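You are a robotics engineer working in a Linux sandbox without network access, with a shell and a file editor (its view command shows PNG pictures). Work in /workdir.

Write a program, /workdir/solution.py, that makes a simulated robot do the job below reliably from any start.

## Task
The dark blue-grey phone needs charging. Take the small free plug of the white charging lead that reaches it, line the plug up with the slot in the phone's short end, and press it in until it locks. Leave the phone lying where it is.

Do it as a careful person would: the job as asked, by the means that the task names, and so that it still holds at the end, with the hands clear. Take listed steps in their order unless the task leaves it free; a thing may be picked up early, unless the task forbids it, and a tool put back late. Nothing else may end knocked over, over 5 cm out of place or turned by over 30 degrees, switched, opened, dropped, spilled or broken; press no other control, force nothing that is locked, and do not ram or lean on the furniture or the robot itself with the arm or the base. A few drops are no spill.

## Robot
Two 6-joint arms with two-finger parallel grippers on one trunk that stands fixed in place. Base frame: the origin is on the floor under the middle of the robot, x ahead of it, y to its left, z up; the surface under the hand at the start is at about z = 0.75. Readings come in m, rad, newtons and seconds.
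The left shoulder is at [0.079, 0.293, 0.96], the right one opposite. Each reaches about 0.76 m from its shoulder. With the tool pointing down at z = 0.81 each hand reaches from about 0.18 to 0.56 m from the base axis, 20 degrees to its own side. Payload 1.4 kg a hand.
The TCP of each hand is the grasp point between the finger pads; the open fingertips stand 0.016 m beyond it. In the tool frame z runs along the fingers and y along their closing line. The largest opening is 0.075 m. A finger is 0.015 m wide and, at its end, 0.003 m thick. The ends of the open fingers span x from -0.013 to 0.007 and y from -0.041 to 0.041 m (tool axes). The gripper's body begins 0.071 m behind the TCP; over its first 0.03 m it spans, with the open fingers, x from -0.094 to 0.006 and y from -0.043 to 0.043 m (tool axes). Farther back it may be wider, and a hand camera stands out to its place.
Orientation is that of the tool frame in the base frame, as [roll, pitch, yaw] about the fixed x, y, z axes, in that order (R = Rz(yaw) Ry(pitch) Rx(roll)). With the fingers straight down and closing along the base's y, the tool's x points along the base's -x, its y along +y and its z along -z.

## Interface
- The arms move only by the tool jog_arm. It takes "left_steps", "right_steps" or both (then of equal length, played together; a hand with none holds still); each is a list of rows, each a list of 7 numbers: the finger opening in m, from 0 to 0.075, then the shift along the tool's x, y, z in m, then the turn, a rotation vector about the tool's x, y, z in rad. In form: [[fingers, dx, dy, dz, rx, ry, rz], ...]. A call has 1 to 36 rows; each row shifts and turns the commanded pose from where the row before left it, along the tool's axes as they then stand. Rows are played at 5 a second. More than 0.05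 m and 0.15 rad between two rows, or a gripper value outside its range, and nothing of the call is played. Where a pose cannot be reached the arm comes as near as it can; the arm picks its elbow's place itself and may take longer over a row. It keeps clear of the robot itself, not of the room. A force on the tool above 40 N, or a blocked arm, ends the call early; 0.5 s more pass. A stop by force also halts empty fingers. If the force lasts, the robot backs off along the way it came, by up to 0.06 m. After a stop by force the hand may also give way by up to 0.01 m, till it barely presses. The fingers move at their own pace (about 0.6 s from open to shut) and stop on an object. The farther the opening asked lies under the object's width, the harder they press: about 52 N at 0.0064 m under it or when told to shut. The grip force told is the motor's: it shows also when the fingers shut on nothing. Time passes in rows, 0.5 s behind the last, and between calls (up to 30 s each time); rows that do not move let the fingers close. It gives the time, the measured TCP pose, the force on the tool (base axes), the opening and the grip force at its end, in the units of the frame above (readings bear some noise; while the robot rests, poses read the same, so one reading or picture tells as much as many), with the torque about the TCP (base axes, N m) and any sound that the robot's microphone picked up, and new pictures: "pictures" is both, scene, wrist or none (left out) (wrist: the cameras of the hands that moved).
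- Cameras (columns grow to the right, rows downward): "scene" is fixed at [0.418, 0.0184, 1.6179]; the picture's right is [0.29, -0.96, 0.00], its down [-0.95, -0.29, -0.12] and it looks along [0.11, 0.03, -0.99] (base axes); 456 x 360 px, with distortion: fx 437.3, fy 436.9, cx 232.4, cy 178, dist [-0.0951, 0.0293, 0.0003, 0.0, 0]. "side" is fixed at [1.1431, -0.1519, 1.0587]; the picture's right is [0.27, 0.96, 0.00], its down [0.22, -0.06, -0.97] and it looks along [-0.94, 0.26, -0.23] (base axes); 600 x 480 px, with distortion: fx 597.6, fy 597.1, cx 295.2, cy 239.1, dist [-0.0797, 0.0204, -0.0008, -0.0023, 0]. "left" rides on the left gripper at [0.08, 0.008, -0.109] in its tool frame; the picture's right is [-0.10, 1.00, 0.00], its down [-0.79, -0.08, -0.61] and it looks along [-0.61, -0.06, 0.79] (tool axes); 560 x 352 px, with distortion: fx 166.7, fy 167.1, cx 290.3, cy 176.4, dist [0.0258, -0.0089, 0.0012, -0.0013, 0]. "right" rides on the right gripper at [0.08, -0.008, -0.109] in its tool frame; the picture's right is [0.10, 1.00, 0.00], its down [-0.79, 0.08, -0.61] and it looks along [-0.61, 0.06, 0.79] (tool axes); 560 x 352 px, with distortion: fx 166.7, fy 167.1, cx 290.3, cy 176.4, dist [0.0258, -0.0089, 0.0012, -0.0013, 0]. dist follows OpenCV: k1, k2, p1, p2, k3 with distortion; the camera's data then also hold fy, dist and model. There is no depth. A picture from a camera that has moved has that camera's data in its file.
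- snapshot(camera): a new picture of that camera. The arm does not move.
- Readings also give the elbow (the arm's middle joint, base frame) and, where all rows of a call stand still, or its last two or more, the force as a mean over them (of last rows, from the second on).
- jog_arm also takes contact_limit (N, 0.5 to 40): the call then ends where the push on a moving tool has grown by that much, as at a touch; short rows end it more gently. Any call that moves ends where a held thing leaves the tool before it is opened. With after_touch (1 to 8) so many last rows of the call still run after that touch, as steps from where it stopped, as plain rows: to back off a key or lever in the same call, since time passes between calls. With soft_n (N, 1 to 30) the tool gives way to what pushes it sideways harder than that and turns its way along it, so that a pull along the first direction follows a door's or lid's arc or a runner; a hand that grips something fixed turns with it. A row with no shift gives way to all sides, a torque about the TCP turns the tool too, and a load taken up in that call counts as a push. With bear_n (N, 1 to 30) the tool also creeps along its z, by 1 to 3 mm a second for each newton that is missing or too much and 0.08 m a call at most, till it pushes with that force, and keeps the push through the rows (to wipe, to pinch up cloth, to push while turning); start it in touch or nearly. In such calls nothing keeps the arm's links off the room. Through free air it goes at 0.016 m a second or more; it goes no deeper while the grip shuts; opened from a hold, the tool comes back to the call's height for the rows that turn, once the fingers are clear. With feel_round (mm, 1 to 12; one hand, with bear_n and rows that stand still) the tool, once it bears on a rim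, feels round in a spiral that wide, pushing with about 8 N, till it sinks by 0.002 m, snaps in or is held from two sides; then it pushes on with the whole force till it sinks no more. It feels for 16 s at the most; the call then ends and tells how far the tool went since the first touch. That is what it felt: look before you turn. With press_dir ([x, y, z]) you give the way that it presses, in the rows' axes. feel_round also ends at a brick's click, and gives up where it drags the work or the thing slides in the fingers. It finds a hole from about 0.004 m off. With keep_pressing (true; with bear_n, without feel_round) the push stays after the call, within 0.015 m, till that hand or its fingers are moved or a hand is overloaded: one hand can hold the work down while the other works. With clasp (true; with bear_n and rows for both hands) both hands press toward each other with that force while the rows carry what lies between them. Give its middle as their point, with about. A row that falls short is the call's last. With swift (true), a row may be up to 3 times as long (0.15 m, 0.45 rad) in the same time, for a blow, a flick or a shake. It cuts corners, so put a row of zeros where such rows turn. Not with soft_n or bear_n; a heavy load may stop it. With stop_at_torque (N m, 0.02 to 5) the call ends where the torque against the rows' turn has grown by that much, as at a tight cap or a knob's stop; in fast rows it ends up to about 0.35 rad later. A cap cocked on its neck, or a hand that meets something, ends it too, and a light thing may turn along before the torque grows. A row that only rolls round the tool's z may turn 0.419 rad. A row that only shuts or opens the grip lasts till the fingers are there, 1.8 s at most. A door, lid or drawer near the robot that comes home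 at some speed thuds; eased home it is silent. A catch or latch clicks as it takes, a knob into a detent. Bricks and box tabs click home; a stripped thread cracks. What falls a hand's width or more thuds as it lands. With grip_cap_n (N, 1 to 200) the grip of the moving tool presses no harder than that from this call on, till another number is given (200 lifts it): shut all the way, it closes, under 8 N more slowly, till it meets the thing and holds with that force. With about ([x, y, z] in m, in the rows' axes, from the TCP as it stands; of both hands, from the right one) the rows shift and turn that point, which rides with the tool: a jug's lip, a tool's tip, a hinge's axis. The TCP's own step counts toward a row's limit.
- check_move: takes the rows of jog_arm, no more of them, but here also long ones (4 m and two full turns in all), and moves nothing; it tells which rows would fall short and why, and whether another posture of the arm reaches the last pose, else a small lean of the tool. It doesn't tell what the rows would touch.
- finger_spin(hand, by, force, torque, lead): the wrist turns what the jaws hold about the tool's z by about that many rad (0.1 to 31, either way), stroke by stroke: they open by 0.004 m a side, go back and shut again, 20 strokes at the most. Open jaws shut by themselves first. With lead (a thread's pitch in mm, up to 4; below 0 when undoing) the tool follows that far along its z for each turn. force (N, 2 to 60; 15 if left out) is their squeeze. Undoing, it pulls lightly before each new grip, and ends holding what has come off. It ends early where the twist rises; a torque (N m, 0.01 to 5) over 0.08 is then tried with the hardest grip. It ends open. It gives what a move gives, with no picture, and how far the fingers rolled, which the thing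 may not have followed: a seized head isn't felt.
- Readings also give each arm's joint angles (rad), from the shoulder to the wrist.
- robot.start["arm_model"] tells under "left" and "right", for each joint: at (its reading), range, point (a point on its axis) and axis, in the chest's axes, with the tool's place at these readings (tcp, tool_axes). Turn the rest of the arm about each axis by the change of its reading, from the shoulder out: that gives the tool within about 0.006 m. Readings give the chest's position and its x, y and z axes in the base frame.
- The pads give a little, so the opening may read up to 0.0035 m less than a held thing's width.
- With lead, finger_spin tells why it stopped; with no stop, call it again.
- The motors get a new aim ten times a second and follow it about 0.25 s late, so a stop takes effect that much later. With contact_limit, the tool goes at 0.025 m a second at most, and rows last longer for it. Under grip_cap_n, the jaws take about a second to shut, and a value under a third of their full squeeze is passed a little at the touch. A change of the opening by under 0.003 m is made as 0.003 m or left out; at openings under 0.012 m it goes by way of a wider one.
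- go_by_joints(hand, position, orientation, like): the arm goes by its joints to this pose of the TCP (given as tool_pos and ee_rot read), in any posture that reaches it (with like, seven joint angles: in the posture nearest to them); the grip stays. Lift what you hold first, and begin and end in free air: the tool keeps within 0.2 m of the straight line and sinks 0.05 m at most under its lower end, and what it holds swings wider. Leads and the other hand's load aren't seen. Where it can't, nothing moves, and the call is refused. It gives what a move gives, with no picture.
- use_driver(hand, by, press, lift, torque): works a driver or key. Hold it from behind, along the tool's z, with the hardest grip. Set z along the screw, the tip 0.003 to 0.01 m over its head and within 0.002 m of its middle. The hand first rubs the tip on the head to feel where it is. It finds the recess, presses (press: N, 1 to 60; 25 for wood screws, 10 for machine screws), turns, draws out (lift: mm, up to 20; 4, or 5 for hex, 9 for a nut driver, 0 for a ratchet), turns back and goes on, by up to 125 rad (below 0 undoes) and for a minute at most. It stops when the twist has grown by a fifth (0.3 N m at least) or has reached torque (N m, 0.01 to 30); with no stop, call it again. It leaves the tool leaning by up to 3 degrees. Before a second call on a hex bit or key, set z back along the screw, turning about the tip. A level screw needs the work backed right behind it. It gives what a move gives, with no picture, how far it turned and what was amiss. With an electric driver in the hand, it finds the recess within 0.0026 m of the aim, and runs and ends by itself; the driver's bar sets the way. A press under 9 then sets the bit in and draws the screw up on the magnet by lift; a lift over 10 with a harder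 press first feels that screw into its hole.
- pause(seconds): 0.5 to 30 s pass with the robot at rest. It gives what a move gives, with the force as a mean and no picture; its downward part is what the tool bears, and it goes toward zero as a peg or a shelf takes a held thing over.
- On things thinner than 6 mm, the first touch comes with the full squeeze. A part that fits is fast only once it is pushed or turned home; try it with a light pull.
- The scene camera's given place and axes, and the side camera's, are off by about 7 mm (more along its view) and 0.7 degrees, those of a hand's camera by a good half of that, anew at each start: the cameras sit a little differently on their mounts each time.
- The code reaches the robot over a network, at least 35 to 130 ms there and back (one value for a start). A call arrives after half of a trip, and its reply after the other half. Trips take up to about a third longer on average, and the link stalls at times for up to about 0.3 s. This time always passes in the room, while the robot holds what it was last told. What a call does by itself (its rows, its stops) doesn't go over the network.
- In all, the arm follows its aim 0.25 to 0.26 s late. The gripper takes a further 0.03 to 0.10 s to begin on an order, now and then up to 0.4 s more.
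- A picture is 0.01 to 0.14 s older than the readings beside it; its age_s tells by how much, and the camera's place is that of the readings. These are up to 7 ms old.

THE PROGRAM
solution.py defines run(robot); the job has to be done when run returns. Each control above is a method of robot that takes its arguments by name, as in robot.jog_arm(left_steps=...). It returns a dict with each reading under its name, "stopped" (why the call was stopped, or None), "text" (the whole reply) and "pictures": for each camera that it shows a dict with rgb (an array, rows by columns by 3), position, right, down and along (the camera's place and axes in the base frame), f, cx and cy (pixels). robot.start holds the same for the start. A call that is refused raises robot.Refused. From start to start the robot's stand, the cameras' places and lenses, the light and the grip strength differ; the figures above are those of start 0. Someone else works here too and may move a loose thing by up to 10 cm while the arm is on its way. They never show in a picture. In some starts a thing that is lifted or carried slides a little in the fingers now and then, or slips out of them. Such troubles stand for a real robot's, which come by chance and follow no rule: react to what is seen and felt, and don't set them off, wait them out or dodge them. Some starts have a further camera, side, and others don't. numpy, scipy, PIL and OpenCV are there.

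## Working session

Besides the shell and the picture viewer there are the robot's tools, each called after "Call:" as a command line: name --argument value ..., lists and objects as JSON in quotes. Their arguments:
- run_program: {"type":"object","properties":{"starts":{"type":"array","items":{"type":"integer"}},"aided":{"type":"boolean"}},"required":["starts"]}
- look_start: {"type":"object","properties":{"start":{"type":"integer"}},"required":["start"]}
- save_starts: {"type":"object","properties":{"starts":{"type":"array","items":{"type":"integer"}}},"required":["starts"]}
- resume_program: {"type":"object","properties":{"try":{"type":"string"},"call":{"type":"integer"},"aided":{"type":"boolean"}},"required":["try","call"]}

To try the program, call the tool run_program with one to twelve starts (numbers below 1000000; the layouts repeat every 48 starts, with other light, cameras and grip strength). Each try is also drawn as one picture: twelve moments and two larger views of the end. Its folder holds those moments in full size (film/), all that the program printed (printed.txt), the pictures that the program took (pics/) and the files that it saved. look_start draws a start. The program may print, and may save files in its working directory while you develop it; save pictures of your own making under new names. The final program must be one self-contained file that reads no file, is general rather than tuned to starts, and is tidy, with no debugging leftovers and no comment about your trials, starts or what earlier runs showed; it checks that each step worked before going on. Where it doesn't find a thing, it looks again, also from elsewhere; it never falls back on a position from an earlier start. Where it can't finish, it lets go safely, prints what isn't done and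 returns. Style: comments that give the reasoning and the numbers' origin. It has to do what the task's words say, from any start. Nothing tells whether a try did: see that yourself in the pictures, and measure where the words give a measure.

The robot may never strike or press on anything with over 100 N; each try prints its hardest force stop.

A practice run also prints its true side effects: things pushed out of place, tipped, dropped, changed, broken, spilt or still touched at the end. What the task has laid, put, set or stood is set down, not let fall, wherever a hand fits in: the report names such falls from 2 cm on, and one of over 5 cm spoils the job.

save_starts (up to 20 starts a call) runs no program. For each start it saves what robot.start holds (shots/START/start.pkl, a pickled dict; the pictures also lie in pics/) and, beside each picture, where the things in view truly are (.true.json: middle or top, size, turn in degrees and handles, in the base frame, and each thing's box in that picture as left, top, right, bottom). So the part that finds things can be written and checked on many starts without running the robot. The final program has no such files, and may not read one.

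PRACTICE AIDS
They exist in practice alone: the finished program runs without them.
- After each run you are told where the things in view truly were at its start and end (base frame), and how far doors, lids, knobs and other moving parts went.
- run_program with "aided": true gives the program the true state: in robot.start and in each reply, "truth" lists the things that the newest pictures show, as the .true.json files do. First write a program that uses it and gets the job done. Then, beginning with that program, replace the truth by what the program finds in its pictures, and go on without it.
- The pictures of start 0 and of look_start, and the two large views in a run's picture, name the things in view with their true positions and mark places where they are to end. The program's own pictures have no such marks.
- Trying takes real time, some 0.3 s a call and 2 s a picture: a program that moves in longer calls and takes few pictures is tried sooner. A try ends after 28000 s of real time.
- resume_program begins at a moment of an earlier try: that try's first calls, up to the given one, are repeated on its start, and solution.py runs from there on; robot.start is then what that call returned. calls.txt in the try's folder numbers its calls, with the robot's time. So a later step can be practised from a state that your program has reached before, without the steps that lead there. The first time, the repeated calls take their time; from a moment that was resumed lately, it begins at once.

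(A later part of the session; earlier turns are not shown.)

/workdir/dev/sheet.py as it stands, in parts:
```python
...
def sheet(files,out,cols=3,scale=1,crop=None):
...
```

View /workdir/view/a.png

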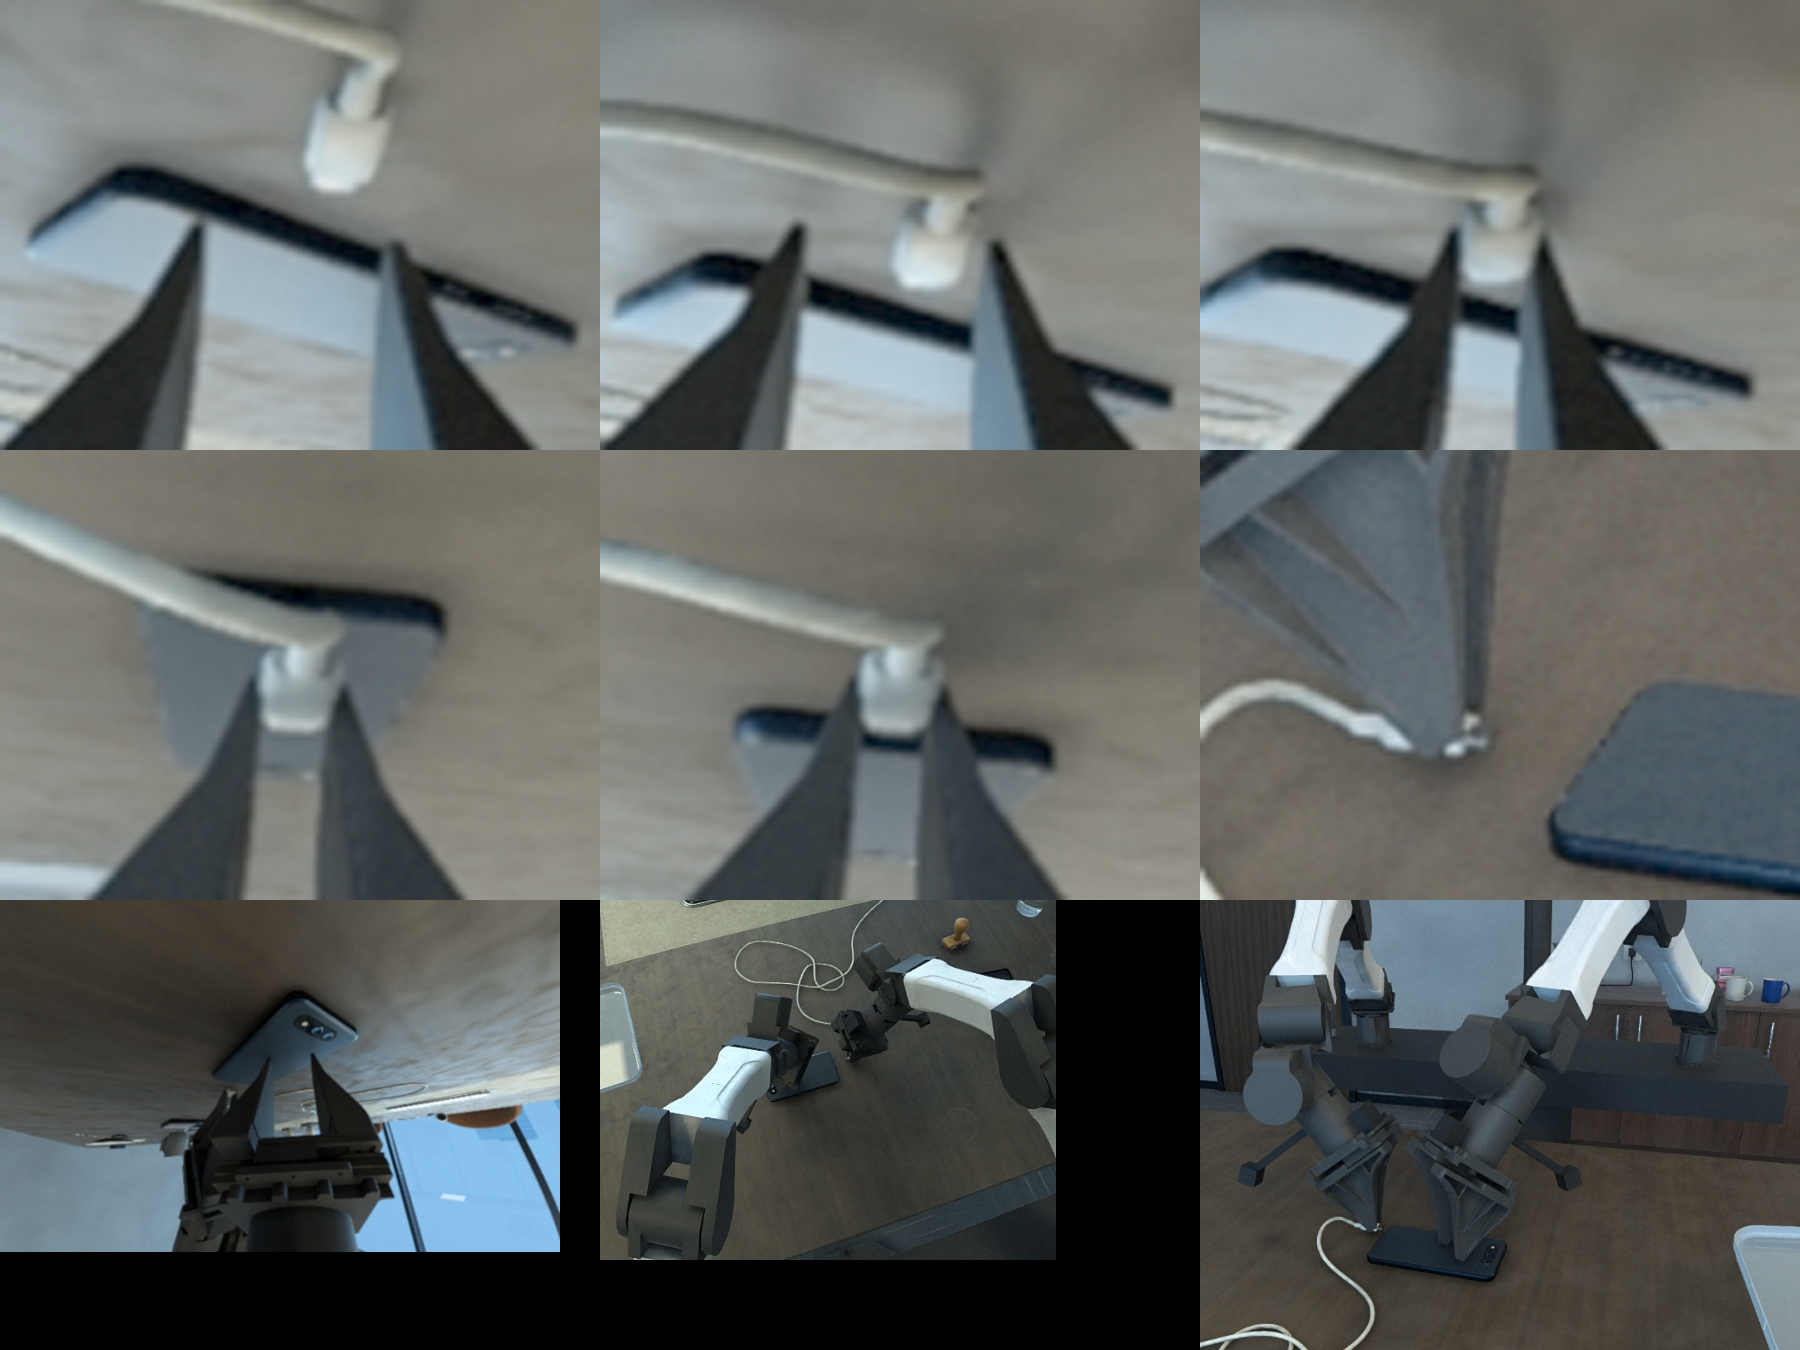

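```bash
cd /workdir; cat > dev/lib1.py <<'E'
import numpy as np, pickle, cv2, time
from scipy.spatial.transform import Rotation as Ro
np.set_printoptions(precision=4,suppress=True,linewidth=200)
K=np.array([80,80,80,10,10,10.]); TIP=np.array([.005,0,.016])
def tool(head,lean,roll=0):
    R0=np.diag([-1.,1,-1])
    return (Ro.from_euler('z',head,degrees=True)*Ro.from_euler('x',roll,degrees=True)*Ro.from_euler('y',-lean,degrees=True)).as_matrix()@R0
def rv(R): return Ro.from_matrix(R).as_rotvec()
def rot(v): return cv2.Rodrigues(np.asarray(v,float))[0]
class Arm:
    def __init__(s, start, hand):
        m=start['arm_model'][hand]
        C=np.array(start['chest axes']).T; c=np.array(start['chest position'])
        C=np.eye(3); c=np.array([0,0,.96])
        k=[i for i in range(7) if np.linalg.norm(m['axis'][i])>.5]
        s.k=k
        s.at=np.array(m['at'])[k]; s.rng=np.array(m['range'])[k]
        s.pt=np.array(m['point'])[k]@C.T+c; s.ax=np.array(m['axis'])[k]@C.T
        s.ax/=np.linalg.norm(s.ax,axis=1)[:,None]
        s.p=C@np.array(m['tcp'])+c; s.R=Ro.from_matrix(C@np.array(m['tool_axes']).T).as_matrix()
    def fk(s,q,off=None):
        R=np.eye(3); t=np.zeros(3); P=[];A=[]
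        for a,p,d in zip(s.ax,s.pt,np.asarray(q)-s.at):
            P.append(R@p+t);A.append(R@a)
            Q=rot(a*d)
            t=t+R@(p-Q@p); R=R@Q
        p,R=R@s.p+t,R@s.R
        if off is None: return p,R
        A=np.array(A); p=p+R@off
        return p,R,np.r_[np.cross(A,p-np.array(P)).T,A.T]
    def ik(s,p,R,q):
        q=np.array(q,float)
        for i in range(60):
            a,B,J=s.fk(q,np.zeros(3)); e=np.r_[p-a,rv(R@B.T)]
            if np.abs(e).max()<1e-6: break
            d=np.linalg.solve(J.T@J+1e-6*np.eye(6),J.T@e); q=q+d*min(1,.3/np.abs(d).max()); q[2]=max(q[2],.26)
        return q
class Bot:
    def __init__(s,robot,cmd=None):
        s.r=robot; s.last=robot.start; s.log=[('start',None,robot.start)]
        s.cmd=cmd or {h:s.pose(h) for h in ('left','right')}
        s.arm={h:Arm(robot.start,h) for h in s.cmd}
        s.w={h:robot.start[h+'_width'] if robot.start[h+'_grip_force']<10 else 0. for h in ('left','right')}
    def pose(s,h):
        return np.array(s.last[h+'_tool_pos']),Ro.from_euler('xyz',s.last[h+'_ee_rot']).as_matrix()
    def qr(s,h): return np.array(s.last[h+'_joint angles'])[s.arm[h].k]
    def q(s,h): return s.arm[h].ik(*s.pose(h),s.qr(h))
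    def qc(s,h): return s.arm[h].ik(*s.cmd[h],s.qr(h))
    def call(s,name,**k):
        r=getattr(s.r,name)(**k); s.log.append((name,k,r))
        if 'left_tool_pos' in r: s.last=r
        return r
    def play(s,h,poses,w=None,quiet=False,**k):
        if w is not None: s.w[h]=w
        rows=[]; p0,R0=s.cmd[h]
        for p,R in poses:
            rows.append([float(x) for x in (s.w[h],*(R0.T@(p-p0)),*rv(R0.T@R))]); p0,R0=p,R
        s.cmd[h]=(p0,R0)
        r=s.call('jog_arm',**{h+'_steps':rows},**k)
        if not quiet: s.rep(h)
        if r['stopped']: print('   STOP',r['stopped'])
        return r
    def move(s,h,p,R,w=None,v=.03,hold=0,**k):
        p0,R0=s.cmd[h]; d=rv(R0.T@R); p=np.array(p,float)
        n=max(1,int(np.ceil(np.linalg.norm(p-p0)/v)),int(np.ceil(np.linalg.norm(d)/.12)))
        return s.play(h,[(p0+(p-p0)*i/n,R0@rot(d*i/n)) for i in range(1,n+1)]+[(p,R)]*hold,w,**k)
    def jmove(s,h,q,n=1,hold=0,**k):
        q0=s.qc(h)
        return s.play(h,[s.arm[h].fk(q0+(q-q0)*i/n) for i in list(range(1,n+1))+[n]*hold],**k)
    def ff(s,h,q,F,off=TIP):
        return q+s.arm[h].fk(q,off)[2][:3].T@F/K
    def rep(s,h):
        p,R=s.pose(h); r=s.last
        print(len(s.log)-1,h[0],'t',r['t'],'p',p,'e',((p-s.cmd[h][0])*1e3).round(1),'rot',r[h+'_ee_rot'],'dq',((s.q(h)-s.qc(h))*1e3).round(0),'F',r[h+'_wrist_force'],'w',r[h+'_width'])
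    def save(s): pickle.dump(s.log,open('log.pkl','wb'))
def truth(r,name):
    for t in r.get('truth',[]):
        if t['name']==name: return t
def tcp(tip,R): return np.array(tip)-R@TIP
def tp(r):
    for n in ('phone lead plug','phone'):
        t=truth(r,n)
        if t: print('     ',n[-5:],t['centre'],t.get('yaw'),t.get('tilt'),t.get('foot_top_z'),end='')
    print()
def extra(r):
    print('   TXT',[l for l in r['text'].split('\n') if not l.startswith(('left','right','chest','t:'))],[k for k in r if not k.startswith(('left','right','chest'))])
E
cat > dev/e4.py <<'E'
def run(robot):
    ph=np.array([.53,.013,.754])
    R=tool(90,40); g=np.array([ph[0],ph[1]-.073-.035,.755]); RL=tool(15,35)
    b=Bot(robot,{'right':(tcp(g,R),R),'left':(tcp([.45,.22,.88],RL),RL)})
    try:
        RL=tool(-20,35); h=np.array([ph[0],ph[1]+.035,.759])
        b.move('left',tcp(h+[0,0,.05],RL),RL,.012)
        b.move('left',tcp(h+[0,0,-.012],RL),RL,v=.01)
        q=b.q('left')
        b.jmove('left',b.ff('left',q,np.array([0,-2,-20.])),10,2,pictures='wrist'); tp(b.last)
        R=tool(89,42)
        b.move('right',tcp(g+[-.003,.012,-.004],R),R,v=.005,pictures='wrist'); tp(b.last)
        b.move('right',tcp(g+[-.003,.020,-.004],R),R,v=.005,pictures='wrist'); tp(b.last)
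        b.move('right',tcp(g+[-.003,.028,-.004],R),R,v=.005,pictures='wrist'); tp(b.last)
        r=b.call('jog_arm',right_steps=[[0,0,0,0,0,0,0]]*10,bear_n=15,feel_round=4,press_dir=[float(x) for x in R.T@[0,1.,0]],pictures='wrist'); b.rep('right'); b.rep('left'); extra(r); tp(r)
        tp(b.call('snapshot',camera='side'))
    finally: b.save()
E
cat dev/lib1.py dev/e4.py > solution.py; tail -6 runs/006_start9/calls.txt
```

```text
37 80.6 s jog_arm
38 80.7 s snapshot
39 83.1 s jog_arm
40 85.2 s jog_arm
41 88.8 s jog_arm
42 88.9 s snapshot
```

Call:
resume_program --try "006_start9" --call 37 --aided true

```text
start 9: the program ran to its end; ended at 106 s after 8 calls; force stops 0; side effects: phone was pushed out of place; phone lead plug is still touched; picture: runs/007_start9/film.png
truly, at the start (base frame, m): phone lead plug middle [0.59, 0.08, 0.753], turned -90.0 degrees; phone middle [0.53, 0.013, 0.754], turned -180.0 degrees; ink pad middle [0.534, -0.447, 0.757], turned -94.0 degrees
truly, at the end (base frame, m): phone lead plug middle [0.534, -0.021, 0.754], turned -3.0 degrees; phone middle [0.534, 0.069, 0.754], turned -178.0 degrees; phone lead middle [0.821, -0.163, 0.755]; storage box lid middle [0.687, 0.366, 0.827], turned to 182.3 degrees (shut 0.0, open 182.0); ink pad middle [0.534, -0.447, 0.757], turned -94.0 degrees; ink pad lid middle [0.61, -0.453, 0.753], turned to 179.5 degrees (shut 0.0, open 180.0)
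truly, parts that move: storage box lid turns from 0 (shut) to 182 (open) degrees: 182.3 at the start, 182.3 to 182.3 on the way, 182.3 at the end; ink pad lid turns from 0 (shut) to 180 (open) degrees: 179.5 at the start, 179.5 to 179.5 on the way, 179.5 at the end
1 l t 82.6 p [0.5267 0.0511 0.83  ] e [1.5 1.4 5. ] rot [3.141, 0.619, 2.807] dq [ -2. -10.  -0.   3.   9.  10.] F [-7.4, 4.8, 0.6] w 0.0119
2 l t 84.6 p [0.5298 0.0485 0.7744] e [ 4.6 -1.2 11.4] rot [-3.14, 0.63, 2.801] dq [ -1. -19.  -7.   8.   5.   4.] F [0.9, -0.9, 2.8] w 0.0119
3 l t 88.2 p [0.5335 0.0471 0.7756] e [102.8 -41.   90.8] rot [-3.141, 0.651, 2.801] dq [ -12. -127.  -71. -223.   55.  -11.] F [0.4, 0.3, 0.9] w 0.0119
   STOP stopped in row 12 (left hand): the arm was blocked (hand on something outside); the commanded pose is now the measured one
       plug [0.533, -0.1, 0.758] 1.0 92 [0.755, 0.762]      phone [0.53, 0.013, 0.754] 180.0 90 [0.75, 0.759]
4 r t 89.4 p [ 0.5311 -0.0952  0.7725] e [ 4.2 -5.2  6.3] rot [-3.134, 0.719, -1.595] dq [ -7.  -8. -16.  22.  16.   1.] F [9.2, 0.1, -0.1] w 0.0107
       plug [0.533, -0.097, 0.754] -1.0 93 [0.75, 0.758]      phone [0.53, 0.013, 0.754] 180.0 90 [0.75, 0.759]
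5 r t 90.4 p [ 0.5308 -0.0933  0.772 ] e [  3.9 -11.3   5.8] rot [-3.139, 0.716, -1.611] dq [-18. -16.  -0.  18.  18.   2.] F [2.6, -3.1, 1.9] w 0.0107
       plug [0.533, -0.096, 0.753] -2.0 93 [0.749, 0.757]      phone [0.53, 0.013, 0.754] 180.0 90 [0.75, 0.759]
6 r t 91.5 p [ 0.5264 -0.0757  0.7739] e [-0.5 -1.7  7.7] rot [-3.14, 0.719, -1.59] dq [  1. -19.  -2.  24.  14.   0.] F [-6.6, -1.4, 1.3] w 0.0107
       plug [0.528, -0.077, 0.755] 0.0 93 [0.751, 0.759]      phone [0.53, 0.013, 0.754] 180.0 90 [0.75, 0.759]
7 r t 105.7 p [ 0.5314 -0.0154  0.7736] e [ 4.5 58.6  7.4] rot [3.117, 0.702, -1.653] dq [ 115.   73. -178.   21.   72.  187.] F [1.8, -4.1, 2.8] w 0.0107
7 l t 105.7 p [0.534  0.0574 0.7743] e [103.3 -30.7  89.5] rot [3.131, 0.636, 2.826] dq [ -25. -129.  -68. -205.   71.    0.] F [0.4, 1.9, 1.6] w 0.0116
   TXT ['the right tool went since the first touch: [0.0012, 0.0036, 0.0]', 'stops so far: 1'] ['stopped', 'text', 't', 'the right tool went since the first touch', 'stops so far', 'truth', 'pictures']
       plug [0.534, -0.021, 0.754] -3.0 92 [0.75, 0.757]      phone [0.534, 0.069, 0.754] -178.0 90 [0.75, 0.759]
       plug [0.534, -0.021, 0.754] -3.0 92 [0.75, 0.757]      phone [0.534, 0.069, 0.754] -178.0 90 [0.75, 0.759]
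```

```bash
cd /workdir; cat > dev/e5.py <<'E'
def run(robot):
    ph=np.array([.53,.013,.754])
    R=tool(90,40); g=np.array([ph[0],ph[1]-.073-.035,.755]); RL=tool(15,35)
    b=Bot(robot,{'right':(tcp(g,R),R),'left':(tcp([.45,.22,.88],RL),RL)})
    try:
        b.move('right',tcp(g+[0,0,.04],R),R,pictures='wrist'); tp(b.last)
        R=tool(90,30); b.move('right',tcp(g+[0,0,.04],R),R,pictures='wrist'); tp(b.last)
        for head,lean,h in ((-20,35,[.5,.13,.75]),(-20,22,[.5,.13,.75]),(-20,0,[.42,.15,.75])):
            RL=tool(head,lean); h=np.array(h)
            b.move('left',tcp(h+[0,0,.05],RL),RL,.012)
            b.move('left',tcp(h+[0,0,-.012],RL),RL,v=.01)
            q=b.q('left')
            for f in (6,9,12,15,18,21,24,27,30):
                print('F',f)
                r=b.jmove('left',b.ff('left',q,np.array([0,0,-f])),3,5)
                if r['stopped']:
                    b.cmd['left']=b.pose('left'); break
            else: b.jmove('left',q,10)
            b.move('left',tcp(h+[0,0,.03],RL),RL)
    finally: b.save()
E
cat dev/lib1.py dev/e5.py > solution.py
```

```text
(no output)
```

Call:
resume_program --try "006_start9" --call 37 --aided true

```text
start 9: the program ran to its end; ended at 158 s after 38 calls; force stops 0; side effects: phone lead plug is still touched; picture: runs/008_start9/film.png
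truly, at the start (base frame, m): phone lead plug middle [0.59, 0.08, 0.753], turned -90.0 degrees; phone middle [0.53, 0.013, 0.754], turned -180.0 degrees; ink pad middle [0.534, -0.447, 0.757], turned -94.0 degrees
truly, at the end (base frame, m): phone lead plug middle [0.533, -0.101, 0.8], turned 2.0 degrees; phone middle [0.53, 0.013, 0.754], turned -180.0 degrees; phone lead middle [0.816, -0.172, 0.758]; storage box lid middle [0.687, 0.366, 0.827], turned to 182.3 degrees (shut 0.0, open 182.0); ink pad lid middle [0.61, -0.453, 0.753], turned to 179.5 degrees (shut 0.0, open 180.0); rubber stamp middle [0.75, -0.43, 0.789], turned -82.0 degrees; storage box middle [0.678, 0.511, 0.798], turned -87.0 degrees
truly, parts that move: storage box lid turns from 0 (shut) to 182 (open) degrees: 182.3 at the start, 182.3 to 182.3 on the way, 182.3 at the end; ink pad lid turns from 0 (shut) to 180 (open) degrees: 179.5 at the start, 179.5 to 179.5 on the way, 179.5 at the end
.1] rot [3.133, 0.321, 2.791] dq [   2. -143.  -76. -101.    5.   -1.] F [1.2, 0.1, 25.1] w 0.0116
F 30
23 l t 126.7 p [0.4834 0.137  0.7564] e [ 92.3 -35.3  72.8] rot [3.133, 0.318, 2.791] dq [   1. -157.  -75. -123.    5.   -2.] F [0.9, 0.0, 27.2] w 0.0116
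24 l t 129.3 p [0.4899 0.1346 0.7664] e [-2.8  0.8  0.8] rot [3.136, 0.335, 2.792] dq [-0. -1. -4. 19. -3. -1.] F [3.5, -1.7, 1.5] w 0.0116
25 l t 130.3 p [0.4867 0.135  0.7815] e [-12.    4.5 -15.2] rot [3.135, 0.316, 2.789] dq [ 2. 36. -9. 41.  5. -1.] F [0.0, -0.7, -2.1] w 0.0119
26 l t 131.7 p [0.4184 0.1527 0.817 ] e [-6.3  4.4  1. ] rot [3.128, -0.037, 2.782] dq [ 2.  7. -9. 39. 12. -9.] F [2.7, 0.6, -0.4] w 0.0119
27 l t 133.7 p [0.4188 0.1518 0.766 ] e [-5.9  3.5 12. ] rot [3.129, -0.029, 2.784] dq [  3. -21.  -8.  59.  12.  -6.] F [-3.1, 1.6, 8.1] w 0.0116
F 6
28 l t 135.9 p [0.4185 0.1525 0.7661] e [ 1.4  0.  13.8] rot [3.128, -0.032, 2.782] dq [ -1. -26. -13.  37.   1.  -3.] F [1.7, -0.1, 6.5] w 0.0116
F 9
29 l t 138.2 p [0.4184 0.1524 0.7658] e [ 2.4 -0.5 20.4] rot [3.128, -0.033, 2.782] dq [ -0. -39. -20.  55.   1.  -3.] F [-1.2, 1.2, 9.9] w 0.0116
F 12
30 l t 140.4 p [0.4182 0.1524 0.7656] e [ 3.3 -0.9 27. ] rot [3.128, -0.033, 2.782] dq [ -0. -53. -25.  71.   1.  -3.] F [1.6, -0.8, 12.3] w 0.0116
F 15
31 l t 142.6 p [0.4181 0.1523 0.7653] e [ 4.5 -1.5 33.5] rot [3.128, -0.033, 2.782] dq [  0. -66. -31.  87.   1.  -3.] F [1.9, -0.5, 16.9] w 0.0116
F 18
32 l t 144.8 p [0.418  0.1524 0.765 ] e [ 5.8 -1.9 39.9] rot [3.128, -0.03, 2.784] dq [ -0. -82. -31.  97.   2.  -1.] F [-0.7, 0.5, 18.5] w 0.0116
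F 21
33 l t 147.1 p [0.418  0.1526 0.7647] e [ 7.2 -2.3 46.3] rot [3.128, -0.03, 2.784] dq [ -1. -95. -36. 113.   2.  -2.] F [1.4, -0.7, 21.2] w 0.0116
F 24
34 l t 149.3 p [0.4179 0.1525 0.7645] e [ 8.7 -3.1 52.8] rot [3.128, -0.03, 2.784] dq [  -0. -109.  -42.  129.    2.   -2.] F [1.9, -0.4, 24.2] w 0.0116
F 27
35 l t 151.5 p [0.4179 0.1524 0.7641] e [10.4 -3.8 59.1] rot [3.128, -0.03, 2.782] dq [   0. -121.  -48.  145.    2.   -4.] F [-1.5, 1.2, 26.7] w 0.0116
F 30
36 l t 153.7 p [0.4163 0.1531 0.7632] e [10.6 -3.8 64.8] rot [3.128, -0.035, 2.782] dq [  -0. -134.  -49.  162.    2.   -4.] F [0.1, 0.8, 29.2] w 0.0116
37 l t 156.3 p [0.4126 0.1546 0.7681] e [-6.2  2.8  2.1] rot [3.128, -0.056, 2.782] dq [-0. -3.  2. 28.  0. -2.] F [-3.9, 2.0, 1.9] w 0.0119
38 l t 157.5 p [0.4151 0.1525 0.7876] e [-9.6  4.2 -8.4] rot [3.133, -0.057, 2.787] dq [ 2. 32. -9. 35.  6. -3.] F [8.2, -2.6, -1.6] w 0.0119
```

```bash
cd /workdir; head -44 runs/008_start9/printed.txt | grep -v '^F' | cut -c1-190
```

```text
1 r t 81.7 p [ 0.5253 -0.1027  0.8002] e [ -4.7  -1.2 -10.3] rot [3.112, 0.689, -1.592] dq [ 1. 16.  9. -3.  3.  3.] F [-5.8, -0.5, -1.1] w 0.0107
       plug [0.525, -0.102, 0.782] 1.0 92 [0.778, 0.786]      phone [0.53, 0.013, 0.754] -180.0 90 [0.75, 0.759]
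2 r t 82.8 p [ 0.5315 -0.0976  0.8178] e [1.5 1.1 6.4] rot [-3.129, 0.534, -1.564] dq [ -1. -14.   3.  -2.  -7.  -0.] F [-9.7, -2.6, 1.0] w 0.0107
       plug [0.533, -0.102, 0.801] 1.0 83 [0.796, 0.806]      phone [0.53, 0.013, 0.754] -180.0 90 [0.75, 0.759]
3 l t 84.6 p [0.493  0.1338 0.8174] e [-2.2  2.1  1.4] rot [3.138, 0.607, 2.807] dq [  1. -10.   8.   6.  12.  13.] F [-5.1, 2.1, 1.1] w 0.0119
4 l t 86.6 p [0.4978 0.1326 0.7642] e [ 2.6  0.9 10.2] rot [3.135, 0.62, 2.798] dq [ -1. -25.  -4.  20.  10.   4.] F [-1.7, 0.0, 5.1] w 0.0116
5 l t 88.8 p [0.4968 0.1327 0.7636] e [ 27.8 -10.8  25.7] rot [3.133, 0.616, 2.798] dq [  1. -34. -21. -62.   4.   1.] F [2.6, -0.8, 5.6] w 0.0119
6 l t 91.0 p [0.4965 0.1332 0.7629] e [ 42.6 -16.1  36.8] rot [3.133, 0.613, 2.799] dq [  1. -49. -33. -92.   5.   1.] F [-1.1, 0.2, 9.2] w 0.0119
7 l t 93.2 p [0.4954 0.1334 0.7622] e [ 56.9 -21.7  46.9] rot [3.135, 0.613, 2.797] dq [   0.  -67.  -37. -130.    2.   -1.] F [-0.2, 0.2, 12.4] w 0.0116
8 l t 95.5 p [0.494  0.1336 0.7614] e [ 71.3 -27.5  55.9] rot [3.135, 0.606, 2.799] dq [   1.  -84.  -49. -156.    5.    1.] F [-0.6, 0.2, 14.2] w 0.0116
9 l t 97.7 p [0.4931 0.1341 0.7606] e [ 86.4 -33.1  64. ] rot [3.135, 0.604, 2.8] dq [   1. -100.  -57. -190.    6.    2.] F [0.4, -0.5, 17.3] w 0.0116
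10 l t 99.9 p [0.4907 0.1351 0.7586] e [100.3 -38.3  69.8] rot [3.134, 0.594, 2.8] dq [   1. -116.  -65. -216.    7.    2.] F [-1.5, 0.4, 21.0] w 0.0116
11 l t 102.6 p [0.4998 0.1325 0.7647] e [125.8 -47.2  82.8] rot [3.138, 0.634, 2.806] dq [  -1. -137.  -80. -282.    7.    4.] F [0.9, 0.1, 1.4] w 0.0119
   STOP stopped in row 8 (left hand): the arm was blocked (hand on something outside); the commanded pose is now the measured one
12 l t 103.7 p [0.4827 0.138  0.7814] e [-12.5   6.3 -14.6] rot [3.136, 0.55, 2.798] dq [-1. 21.  8. 32.  7.  5.] F [0.3, 0.0, -3.1] w 0.0119
13 l t 104.7 p [0.4914 0.1344 0.813 ] e [-7.3  3.9 -3.7] rot [3.135, 0.344, 2.792] dq [-0.  8. -6. 38.  6. -0.] F [-6.9, 3.0, 0.7] w 0.0119
14 l t 106.7 p [0.4927 0.1338 0.7656] e [-6.   3.3 10.9] rot [3.134, 0.349, 2.793] dq [  0. -22. -18.  75.   7.   1.] F [-0.7, 1.4, 7.8] w 0.0116
15 l t 108.9 p [0.4918 0.1341 0.7655] e [18.  -6.8 19.7] rot [3.133, 0.342, 2.793] dq [  0. -31. -24. -15.   2.   0.] F [3.0, -0.8, 7.8] w 0.0119
16 l t 111.1 p [0.4914 0.1341 0.7651] e [ 27.3 -10.5  28.6] rot [3.133, 0.34, 2.793] dq [  1. -47. -34. -26.   3.   0.] F [1.6, -0.4, 10.0] w 0.0119
17 l t 113.4 p [0.4907 0.1347 0.7645] e [ 36.6 -13.7  36.8] rot [3.133, 0.34, 2.793] dq [  0. -65. -37. -43.   3.  -0.] F [-0.8, -0.5, 12.4] w 0.0119
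18 l t 115.6 p [0.49   0.1347 0.7638] e [ 46.  -17.6  44.6] rot [3.133, 0.332, 2.793] dq [  1. -77. -55. -45.   3.   0.] F [-0.8, 0.8, 15.5] w 0.0116
19 l t 117.8 p [0.4893 0.1355 0.7636] e [ 55.6 -20.7  52.4] rot [3.134, 0.333, 2.792] dq [ -1. -97. -57. -63.   2.  -2.] F [0.5, 0.4, 17.7] w 0.0116
20 l t 120.0 p [0.4879 0.1355 0.7624] e [ 64.7 -24.6  58.8] rot [3.134, 0.333, 2.792] dq [   0. -115.  -57.  -82.    3.   -1.] F [0.1, -0.2, 20.3] w 0.0116
21 l t 122.2 p [0.4861 0.1357 0.7613] e [ 73.5 -28.4  64.8] rot [3.133, 0.32, 2.791] dq [   1. -126.  -75.  -79.    4.   -1.] F [0.2, 0.8, 23.6] w 0.0116
22 l t 124.4 p [0.4851 0.1358 0.7599] e [ 83.2 -32.4  70.1] rot [3.133, 0.321, 2.791] dq [   2. -143.  -76. -101.    5.   -1.] F [1.2, 0.1, 25.1] w 0.0116
23 l t 126.7 p [0.4834 0.137  0.7564] e [ 92.3 -35.3  72.8] rot [3.133, 0.318, 2.791] dq [   1. -157.  -75. -123.    5.   -2.] F [0.9, 0.0, 27.2] w 0.0116
24 l t 129.3 p [0.4899 0.1346 0.7664] e [-2.8  0.8  0.8] rot [3.136, 0.335, 2.792] dq [-0. -1. -4. 19. -3. -1.] F [3.5, -1.7, 1.5] w 0.0116
25 l t 130.3 p [0.4867 0.135  0.7815] e [-12.    4.5 -15.2] rot [3.135, 0.316, 2.789] dq [ 2. 36. -9. 41.  5. -1.] F [0.0, -0.7, -2.1] w 0.0119
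```

```bash
cd /workdir; cat > dev/e6.py <<'E'
def run(robot):
    ph=np.array([.53,.013,.754])
    R=tool(90,40); g=np.array([ph[0],ph[1]-.073-.035,.755]); RL=tool(15,35)
    b=Bot(robot,{'right':(tcp(g,R),R),'left':(tcp([.45,.22,.88],RL),RL)})
    h='right'; A=b.arm[h]
    try:
        b.move(h,tcp(g+[0,0,.025],R),R)
        q0=b.qc(h)
        S=[]
        amp=np.array([.015,.036,.036,.03,.03,.02])
        for j in range(6):
            o=[]
            for s in list(np.arange(0,1.01,1/12))+list(np.arange(1,-1.01,-1/12))+list(np.arange(-1,0.01,1/12)):
                qc=q0.copy(); qc[j]+=s*amp[j]
                b.jmove(h,qc,quiet=True); S.append((j,qc,b.q(h),b.qr(h)))
        pickle.dump(S,open('sweep.pkl','wb'))
        r=np.array([.006,.022,.022,.014,.014,.010])
        rng=np.random.default_rng(0)
        for n,rep in ((8,1),(16,1),(16,2),(32,1)):
          print('dither',n,rep)
          for t in range(5):
            qt=q0+rng.normal(0,.006,6)
            P=[A.fk(qt+r*1.6*(1-k/n)*(-1)**k) for k in range(n) for _ in range(rep)]+[A.fk(qt)]
            b.play(h,P,quiet=True); print('  ',((b.q(h)-qt)*1e3).round(1),((b.pose(h)[0]-A.fk(qt)[0])*1e3).round(1))
    finally: b.save()
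E
cat dev/lib1.py dev/e6.py > solution.py
```

```text
(no output)
```

Call:
resume_program --try "006_start9" --call 37 --aided true

```text
start 9: the program crashed; ended at 335 s after 308 calls; force stops 0; side effects: phone lead plug is still touched; picture: runs/009_start9/film.png
truly, at the start (base frame, m): phone lead plug middle [0.59, 0.08, 0.753], turned -90.0 degrees; phone middle [0.53, 0.013, 0.754], turned -180.0 degrees; ink pad middle [0.534, -0.447, 0.757], turned -94.0 degrees
truly, at the end (base frame, m): phone lead plug middle [0.532, -0.103, 0.776], turned 2.0 degrees; phone middle [0.53, 0.013, 0.754], turned -180.0 degrees; phone lead middle [0.817, -0.171, 0.756]; storage box lid middle [0.687, 0.366, 0.827], turned to 182.3 degrees (shut 0.0, open 182.0); ink pad middle [0.534, -0.447, 0.757], turned -94.0 degrees; ink pad lid middle [0.61, -0.453, 0.753], turned to 179.5 degrees (shut 0.0, open 180.0); rubber stamp middle [0.75, -0.43, 0.789], turned -82.0 degrees; storage box middle [0.678, 0.511, 0.798], turned -87.0 degrees
truly, parts that move: storage box lid turns from 0 (shut) to 182 (open) degrees: 182.3 at the start, 182.3 to 182.3 on the way, 182.3 at the end; ink pad lid turns from 0 (shut) to 180 (open) degrees: 179.5 at the start, 179.5 to 179.5 on the way, 179.5 at the end
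1 r t 81.4 p [ 0.5218 -0.1032  0.7793] e [ -8.2  -1.7 -16.2] rot [3.093, 0.684, -1.604] dq [ 2. 27. 12. -1.  4.  5.] F [-0.8, 0.1, -3.1] w 0.0107
dither 8 1
Traceback (most recent call last):
  File "solution.py", line 110, in run
    b.play(h,P,quiet=True); print('  ',((b.q(h)-qt)*1e3).round(1),((b.pose(h)[0]-A.fk(qt)[0])*1e3).round(1))
    ~~~~~~^^^^^^^^^^^^^^^^
  File "solution.py", line 59, in play
    r=s.call('jog_arm',**{h+'_steps':rows},**k)
  File "solution.py", line 50, in call
    r=getattr(s.r,name)(**k); s.log.append((name,k,r))
Refused: row 2 steps farther than a row can; nothing moved
```

```bash
cd /workdir; cat > dev/plot.py <<'E'
import numpy as np,cv2
def plot(series,w=560,h=400,title='',xr=None,yr=None):
    im=np.full((h,w,3),255,np.uint8)
    X=np.concatenate([np.asarray(s[0],float) for s in series]);Y=np.concatenate([np.asarray(s[1],float) for s in series])
    x0,x1=xr or (np.nanmin(X),np.nanmax(X)); y0,y1=yr or (np.nanmin(Y),np.nanmax(Y))
    f=lambda x,y:np.c_[45+(np.asarray(x)-x0)/(x1-x0+1e-12)*(w-55),h-25-(np.asarray(y)-y0)/(y1-y0+1e-12)*(h-45)]
    for t in np.linspace(0,1,5):
        u=f([x0+t*(x1-x0)],[y0+t*(y1-y0)])[0].astype(int)
        cv2.line(im,(u[0],20),(u[0],h-25),(225,225,225));cv2.line(im,(45,u[1]),(w-10,u[1]),(225,225,225))
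        cv2.putText(im,'%.3g'%(x0+t*(x1-x0)),(u[0]-15,h-8),0,.4,(0,0,0));cv2.putText(im,'%.3g'%(y0+t*(y1-y0)),(2,u[1]),0,.4,(0,0,0))
    for s,c in zip(series,[(200,0,0),(0,0,220),(0,150,0),(150,0,150),(0,140,200),(90,90,90)]*9):
        u=f(s[0],s[1]).astype(np.int32)
        if len(s)<3: cv2.polylines(im,[u],False,c,1,cv2.LINE_AA)
        for p in u: cv2.circle(im,tuple(int(v) for v in p),2,c,-1)
    cv2.putText(im,title,(50,14),0,.5,(0,0,0)); return im
E
python3 - <<'E'
import sys,pickle; sys.path.insert(0,'dev')
from plot import *; from sheet import sheet
S=pickle.load(open('runs/009_start9/sweep.pkl','rb'))
T=[]
for j in range(6):
    s=[x for x in S if x[0]==j]; q0=s[0][1][j]
    c=np.array([x[1][j]-q0 for x in s])*1e3
    T.append(plot([(c,np.array([x[2][j]-q0 for x in s])*1e3),(c,np.array([x[3][j]-q0 for x in s])*1e3)],title=f'j{j+1}'))
sheet(T,'view/a.png',3)
E
```

```text
(no output)
```

View /workdir/view/a.png

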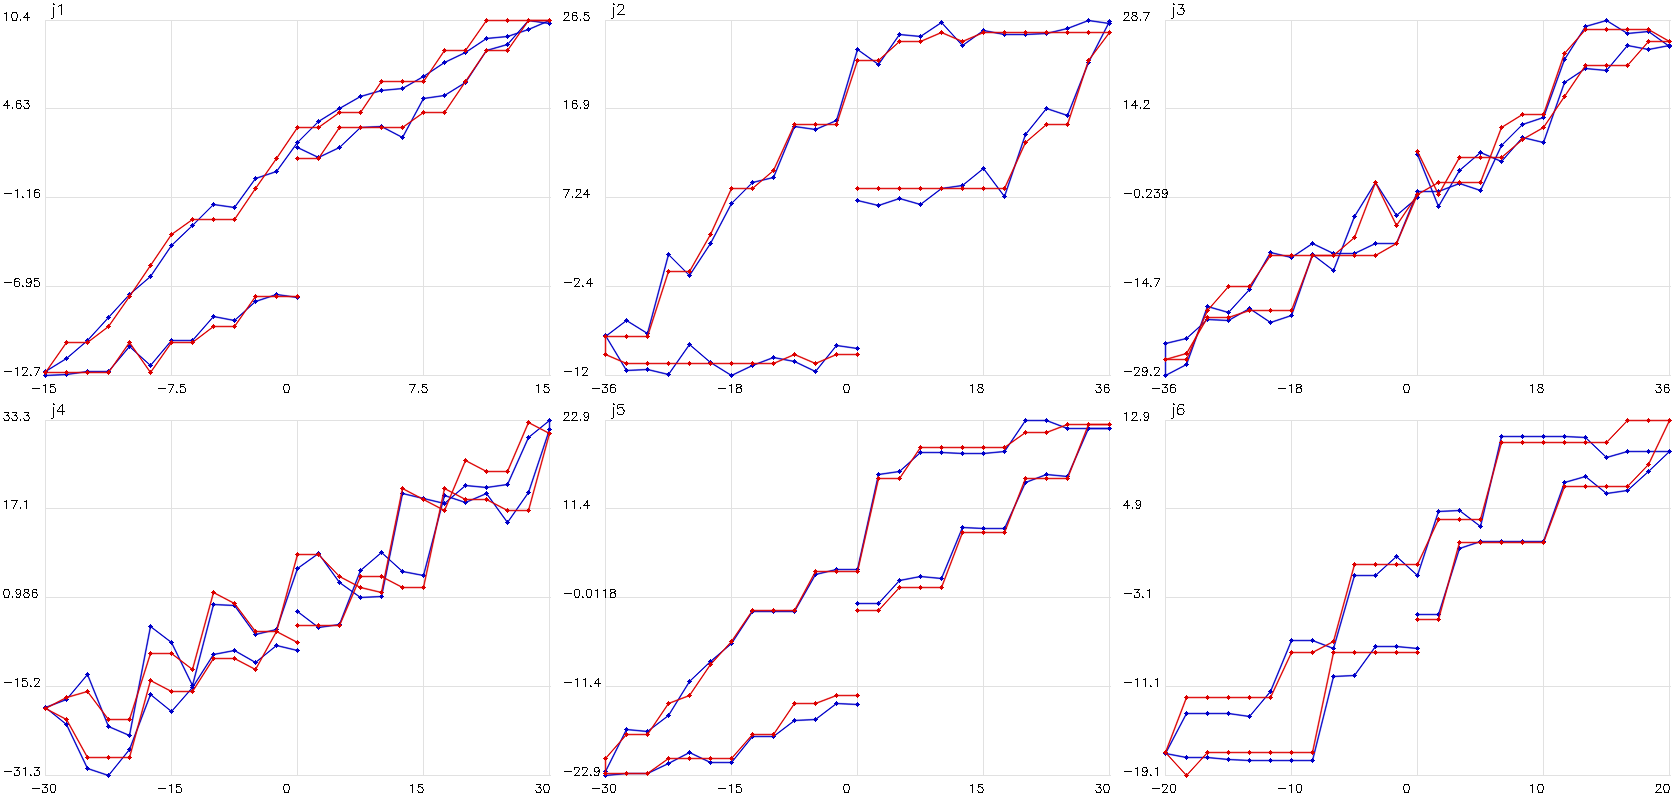

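```bash
cd /workdir; python3 - <<'E'
import sys,pickle; sys.path.insert(0,'dev')
from plot import *; from sheet import sheet
from lib1 import *
S=pickle.load(open('runs/009_start9/sweep.pkl','rb'))
A=Arm(pickle.load(open('runs/009_start9/log.pkl','rb'))[0][2],'right')
np.set_printoptions(precision=1)
for j in (3,4):
    s=[x for x in S if x[0]==j]; q0=s[0][1]; p0,R0=A.fk(q0)
    for x in s[:38]:
        pc,Rc=A.fk(x[1]); p,R=A.fk(x[2])
        print(j+1,'%5.1f'%((x[1][j]-q0[j])*1e3),(pc-p0)*1e3,(p-p0)*1e3,(x[3]-q0)*1e3)
E
```

```text
4   0.0 [0. 0. 0.] [ 1.4 -1.3  0.1] [-3.6 -0.8  0.3 -4.1 -1.7 -3.1]
4   2.5 [-0.6 -0.1 -0.1] [-0.7 -1.4 -1.4] [-2.6 -0.8  6.3 -4.1 -1.7 -3.1]
4   5.0 [-1.1 -0.3 -0.2] [-0.6 -1.8 -1.5] [-3.6 -0.8  6.3 -4.1 -1.7 -3.1]
4   7.5 [-1.7 -0.4 -0.3] [-3.  -1.2 -1.9] [-2.6  1.2  6.3  4.9 -1.7 -1.1]
4  10.0 [-2.2 -0.6 -0.3] [-2.4 -2.3 -1.6] [-3.6 -0.8  6.3  4.9 -1.7 -1.1]
4  12.5 [-2.8 -0.7 -0.4] [-2.7 -2.1 -2.3] [-3.6 -0.8  9.3  2.9 -1.7 -1.1]
4  15.0 [-3.3 -0.9 -0.5] [-2.8 -2.1 -2.4] [-3.6 -0.8  9.3  2.9 -1.7 -1.1]
4  17.5 [-3.9 -1.  -0.6] [-4.8 -3.5 -1.5] [-3.6 -0.8  4.3 20.9 -1.7 -3.1]
4  20.0 [-4.4 -1.2 -0.6] [-5.  -2.7 -1.5] [-2.6 -0.8  4.3 18.9 -1.7 -1.1]
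4  22.5 [-5.  -1.3 -0.7] [-5.1 -3.  -1.6] [-3.6 -0.8  4.3 18.9 -1.7 -1.1]
4  25.0 [-5.5 -1.5 -0.8] [-5.5 -2.3 -1.9] [-2.6 -0.8  7.3 16.9 -1.7 -1.1]
4  27.5 [-6.1 -1.6 -0.9] [-5.2 -2.5 -2.1] [-2.6 -0.8  7.3 16.9 -1.7 -1.1]
4  30.0 [-6.6 -1.8 -0.9] [-8.6 -3.4 -2.8] [-2.6 -0.8  7.3 30.9 -1.7 -1.1]
4  30.0 [-6.6 -1.8 -0.9] [-8.5 -3.3 -2.8] [-2.6 -0.8  7.3 30.9 -1.7 -1.1]
4  27.5 [-6.1 -1.6 -0.9] [-7.7 -3.4 -1.9] [-2.6 -0.8  2.3 32.9 -1.7 -1.1]
4  25.0 [-5.5 -1.5 -0.8] [-5.7 -3.  -1.6] [-3.6  1.2  2.3 23.9 -1.7 -1.1]
4  22.5 [-5.  -1.3 -0.7] [-5.8 -2.7 -1.5] [-2.6 -0.8  2.3 23.9 -1.7 -1.1]
4  20.0 [-4.4 -1.2 -0.6] [-5.8 -2.8 -1.4] [-2.6 -0.8  2.3 25.9 -1.7 -1.1]
4  17.5 [-3.9 -1.  -0.6] [-3.8 -2.1 -1. ] [-2.6 -0.8  2.3 16.9  0.3 -1.1]
4  15.0 [-3.3 -0.9 -0.5] [-4.  -3.  -1.4] [-3.6  1.2  2.3 18.9  0.3 -3.1]
4  12.5 [-2.8 -0.7 -0.4] [-4.  -2.9 -1. ] [-3.6 -0.8  0.3 20.9  0.3 -1.1]
4  10.0 [-2.2 -0.6 -0.3] [-1.3 -1.7 -1.2] [-2.6 -0.8  4.3  1.9  0.3 -1.1]
4   7.5 [-1.7 -0.4 -0.3] [-1.3 -1.8 -1.3] [-2.6 -0.8  4.3  2.9  0.3 -1.1]
4   5.0 [-1.1 -0.3 -0.2] [-1.8 -2.5 -1.5] [-3.6  1.2  4.3  4.9  0.3 -1.1]
4   2.5 [-0.6 -0.1 -0.1] [-0.9 -2.1 -0.1] [-3.6 -0.8 -0.7  8.9  0.3 -1.1]
4   0.0 [0. 0. 0.] [-0.7 -0.8  0.4] [-2.6 -0.8 -2.7  8.9  0.3 -1.1]
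4  -2.5 [0.6 0.1 0.1] [ 0.3 -0.7 -1.1] [-2.6  1.2  4.3 -5.1  0.3 -1.1]
4  -5.0 [1.1 0.3 0.2] [ 0.5 -1.5 -1.1] [-3.6  1.2  4.3 -5.1  0.3 -1.1]
4  -7.5 [1.7 0.4 0.3] [ 1.6 -1.4  1. ] [-3.6 -0.8 -2.7 -0.1  0.3 -1.1]
4 -10.0 [2.2 0.6 0.4] [ 1.6 -1.   1.2] [-3.6  1.2 -4.7  1.9  0.3 -1.1]
4 -12.5 [2.8 0.7 0.4] [ 3.5 -1.2 -0.1] [ -3.6   1.2   0.3 -12.1   0.3  -1.1]
4 -15.0 [3.3 0.9 0.5] [ 3.2 -0.9  0.7] [-3.6  1.2 -0.7 -9.1  0.3 -1.1]
4 -17.5 [3.8 1.  0.6] [ 3.3 -0.8  0.7] [-3.6  1.2 -2.7 -9.1  0.3 -1.1]
4 -20.0 [4.4 1.2 0.7] [ 4.2  0.2 -0.3] [ -2.6   1.2   2.3 -21.1   0.3  -1.1]
4 -22.5 [4.9 1.3 0.8] [ 4.3 -0.   0.1] [ -2.6   1.2   2.3 -21.1   0.3  -1.1]
4 -25.0 [5.5 1.5 0.9] [ 7.4 -0.3  3.3] [ -3.6  -0.8  -9.7 -16.1   0.3  -1.1]
4 -27.5 [6.  1.6 1. ] [8.  0.5 3.4] [ -3.6   1.2  -9.7 -17.1   0.3  -1.1]
4 -30.0 [6.6 1.8 1.1] [8.4 0.5 3.4] [ -3.6   1.2  -9.7 -19.1   0.3  -1.1]
5   0.0 [0. 0. 0.] [ 1.  -0.8 -1. ] [-2.6  1.2  4.3 -7.1 -1.7 -1.1]
5   2.5 [ 0.1 -0.4 -0.2] [ 0.9 -0.8 -1. ] [-2.6  1.2  4.3 -7.1 -1.7 -1.1]
5   5.0 [ 0.3 -0.7 -0.3] [-0.1 -1.3 -1.1] [-2.6  1.2  4.3 -4.1  1.3 -1.1]
5   7.5 [ 0.4 -1.1 -0.5] [-0.6 -1.7 -1.4] [-2.6  1.2  4.3 -0.1  1.3 -1.1]
5  10.0 [ 0.5 -1.5 -0.7] [-0.3 -2.  -1.6] [-2.6  1.2  4.3 -0.1  1.3 -1.1]
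5  12.5 [ 0.7 -1.8 -0.9] [ 0.2 -2.8 -1.4] [-2.6 -0.8  4.3 -0.1  8.3 -1.1]
5  15.0 [ 0.8 -2.2 -1. ] [-0.1 -2.4 -1.7] [-2.6  1.2  2.3 -0.1  8.3 -1.1]
5  17.5 [ 1.  -2.6 -1.2] [ 0.2 -3.  -1.8] [-2.6  1.2  4.3 -0.1  8.3 -1.1]
5  20.0 [ 1.1 -3.  -1.4] [ 0.2 -3.6 -2.2] [-2.6  1.2  4.3 -0.1 15.3 -1.1]
5  22.5 [ 1.2 -3.3 -1.5] [ 0.3 -4.  -2.3] [-3.6  1.2  4.3 -0.1 15.3 -1.1]
5  25.0 [ 1.4 -3.7 -1.7] [ 0.6 -4.5 -2.6] [-3.6  1.2  4.3 -0.1 15.3 -3.1]
5  27.5 [ 1.5 -4.1 -1.8] [ 0.8 -5.  -2.9] [-2.6  1.2  4.3 -0.1 22.3 -1.1]
5  30.0 [ 1.6 -4.4 -2. ] [ 0.8 -5.  -3. ] [-2.6  1.2  4.3 -0.1 22.3 -1.1]
5  30.0 [ 1.6 -4.4 -2. ] [ 0.8 -5.  -3. ] [-2.6  1.2  4.3 -0.1 22.3 -1.1]
5  27.5 [ 1.5 -4.1 -1.8] [ 0.8 -5.  -3. ] [-2.6  1.2  4.3 -0.1 22.3 -1.1]
5  25.0 [ 1.4 -3.7 -1.7] [ 0.8 -5.  -3. ] [-2.6  1.2  4.3 -0.1 22.3 -1.1]
5  22.5 [ 1.2 -3.3 -1.5] [ 0.4 -5.1 -3. ] [-2.6  1.2  4.3  1.9 21.3 -1.1]
5  20.0 [ 1.1 -3.  -1.4] [ 0.4 -5.1 -3. ] [-2.6  1.2  4.3  1.9 21.3 -1.1]
5  17.5 [ 1.  -2.6 -1.2] [ 0.7 -5.2 -2.9] [-3.6  1.2  4.3 -0.1 19.3 -1.1]
5  15.0 [ 0.8 -2.2 -1. ] [ 0.5 -4.8 -2.8] [-2.6  1.2  4.3 -0.1 19.3 -1.1]
5  12.5 [ 0.7 -1.8 -0.9] [ 0.5 -4.8 -2.8] [-2.6  1.2  4.3 -0.1 19.3 -1.1]
5  10.0 [ 0.5 -1.5 -0.7] [ 0.2 -4.4 -2.7] [-2.6  1.2  4.3 -0.1 19.3 -1.1]
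5   7.5 [ 0.4 -1.1 -0.5] [ 0.2 -4.4 -2.7] [-2.6  1.2  4.3 -0.1 19.3 -1.1]
5   5.0 [ 0.3 -0.7 -0.3] [ 1.3 -4.3 -0.8] [-3.6 -0.8 -0.7  4.9 15.3 -1.1]
5   2.5 [ 0.1 -0.4 -0.2] [ 0.8 -3.4 -1.1] [-2.6  1.2 -0.7  4.9 15.3 -1.1]
5   0.0 [0. 0. 0.] [ 1.3 -2.1  0. ] [-3.6  1.2 -0.7 -0.1  3.3 -1.1]
5  -2.5 [-0.1  0.4  0.2] [ 1.2 -2.1  0. ] [-3.6  1.2 -0.7 -0.1  3.3 -1.1]
5  -5.0 [-0.3  0.7  0.3] [ 1.2 -2.2 -0.1] [-3.6  1.2 -0.7 -0.1  3.3 -1.1]
5  -7.5 [-0.4  1.1  0.5] [-0.5 -1.5 -0.7] [-2.6  1.2  0.3  4.9 -1.7 -5.1]
5 -10.0 [-0.5  1.5  0.7] [-0.5 -1.4 -0.6] [-2.6  1.2 -0.7  4.9 -1.7 -5.1]
5 -12.5 [-0.7  1.8  0.9] [-0.5 -1.3 -0.5] [-2.6  1.2 -0.7  4.9 -1.7 -5.1]
5 -15.0 [-0.8  2.2  1.1] [-0.4 -1.   0.3] [-3.6  1.2 -2.7  6.9 -5.7 -5.1]
5 -17.5 [-1.   2.6  1.2] [ 0.  -0.1  0.9] [-2.6  1.2 -4.7  6.9 -8.7 -5.1]
5 -20.0 [-1.1  2.9  1.4] [0.3 0.4 1.2] [ -2.6   1.2  -4.7   4.9 -12.7  -5.1]
5 -22.5 [-1.2  3.3  1.6] [-0.1  0.9  1.5] [ -2.6   1.2  -4.7   4.9 -13.7  -5.1]
5 -25.0 [-1.4  3.7  1.8] [-0.2  2.   1.4] [ -2.6   1.2  -4.7   4.9 -17.7  -5.1]
5 -27.5 [-1.5  4.   2. ] [0.1 1.5 1.6] [ -2.6   1.2  -4.7   4.9 -17.7  -5.1]
5 -30.0 [-1.6  4.4  2.1] [-0.2  2.4  1.7] [ -2.6   1.2  -4.7   4.9 -20.7  -5.1]
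```

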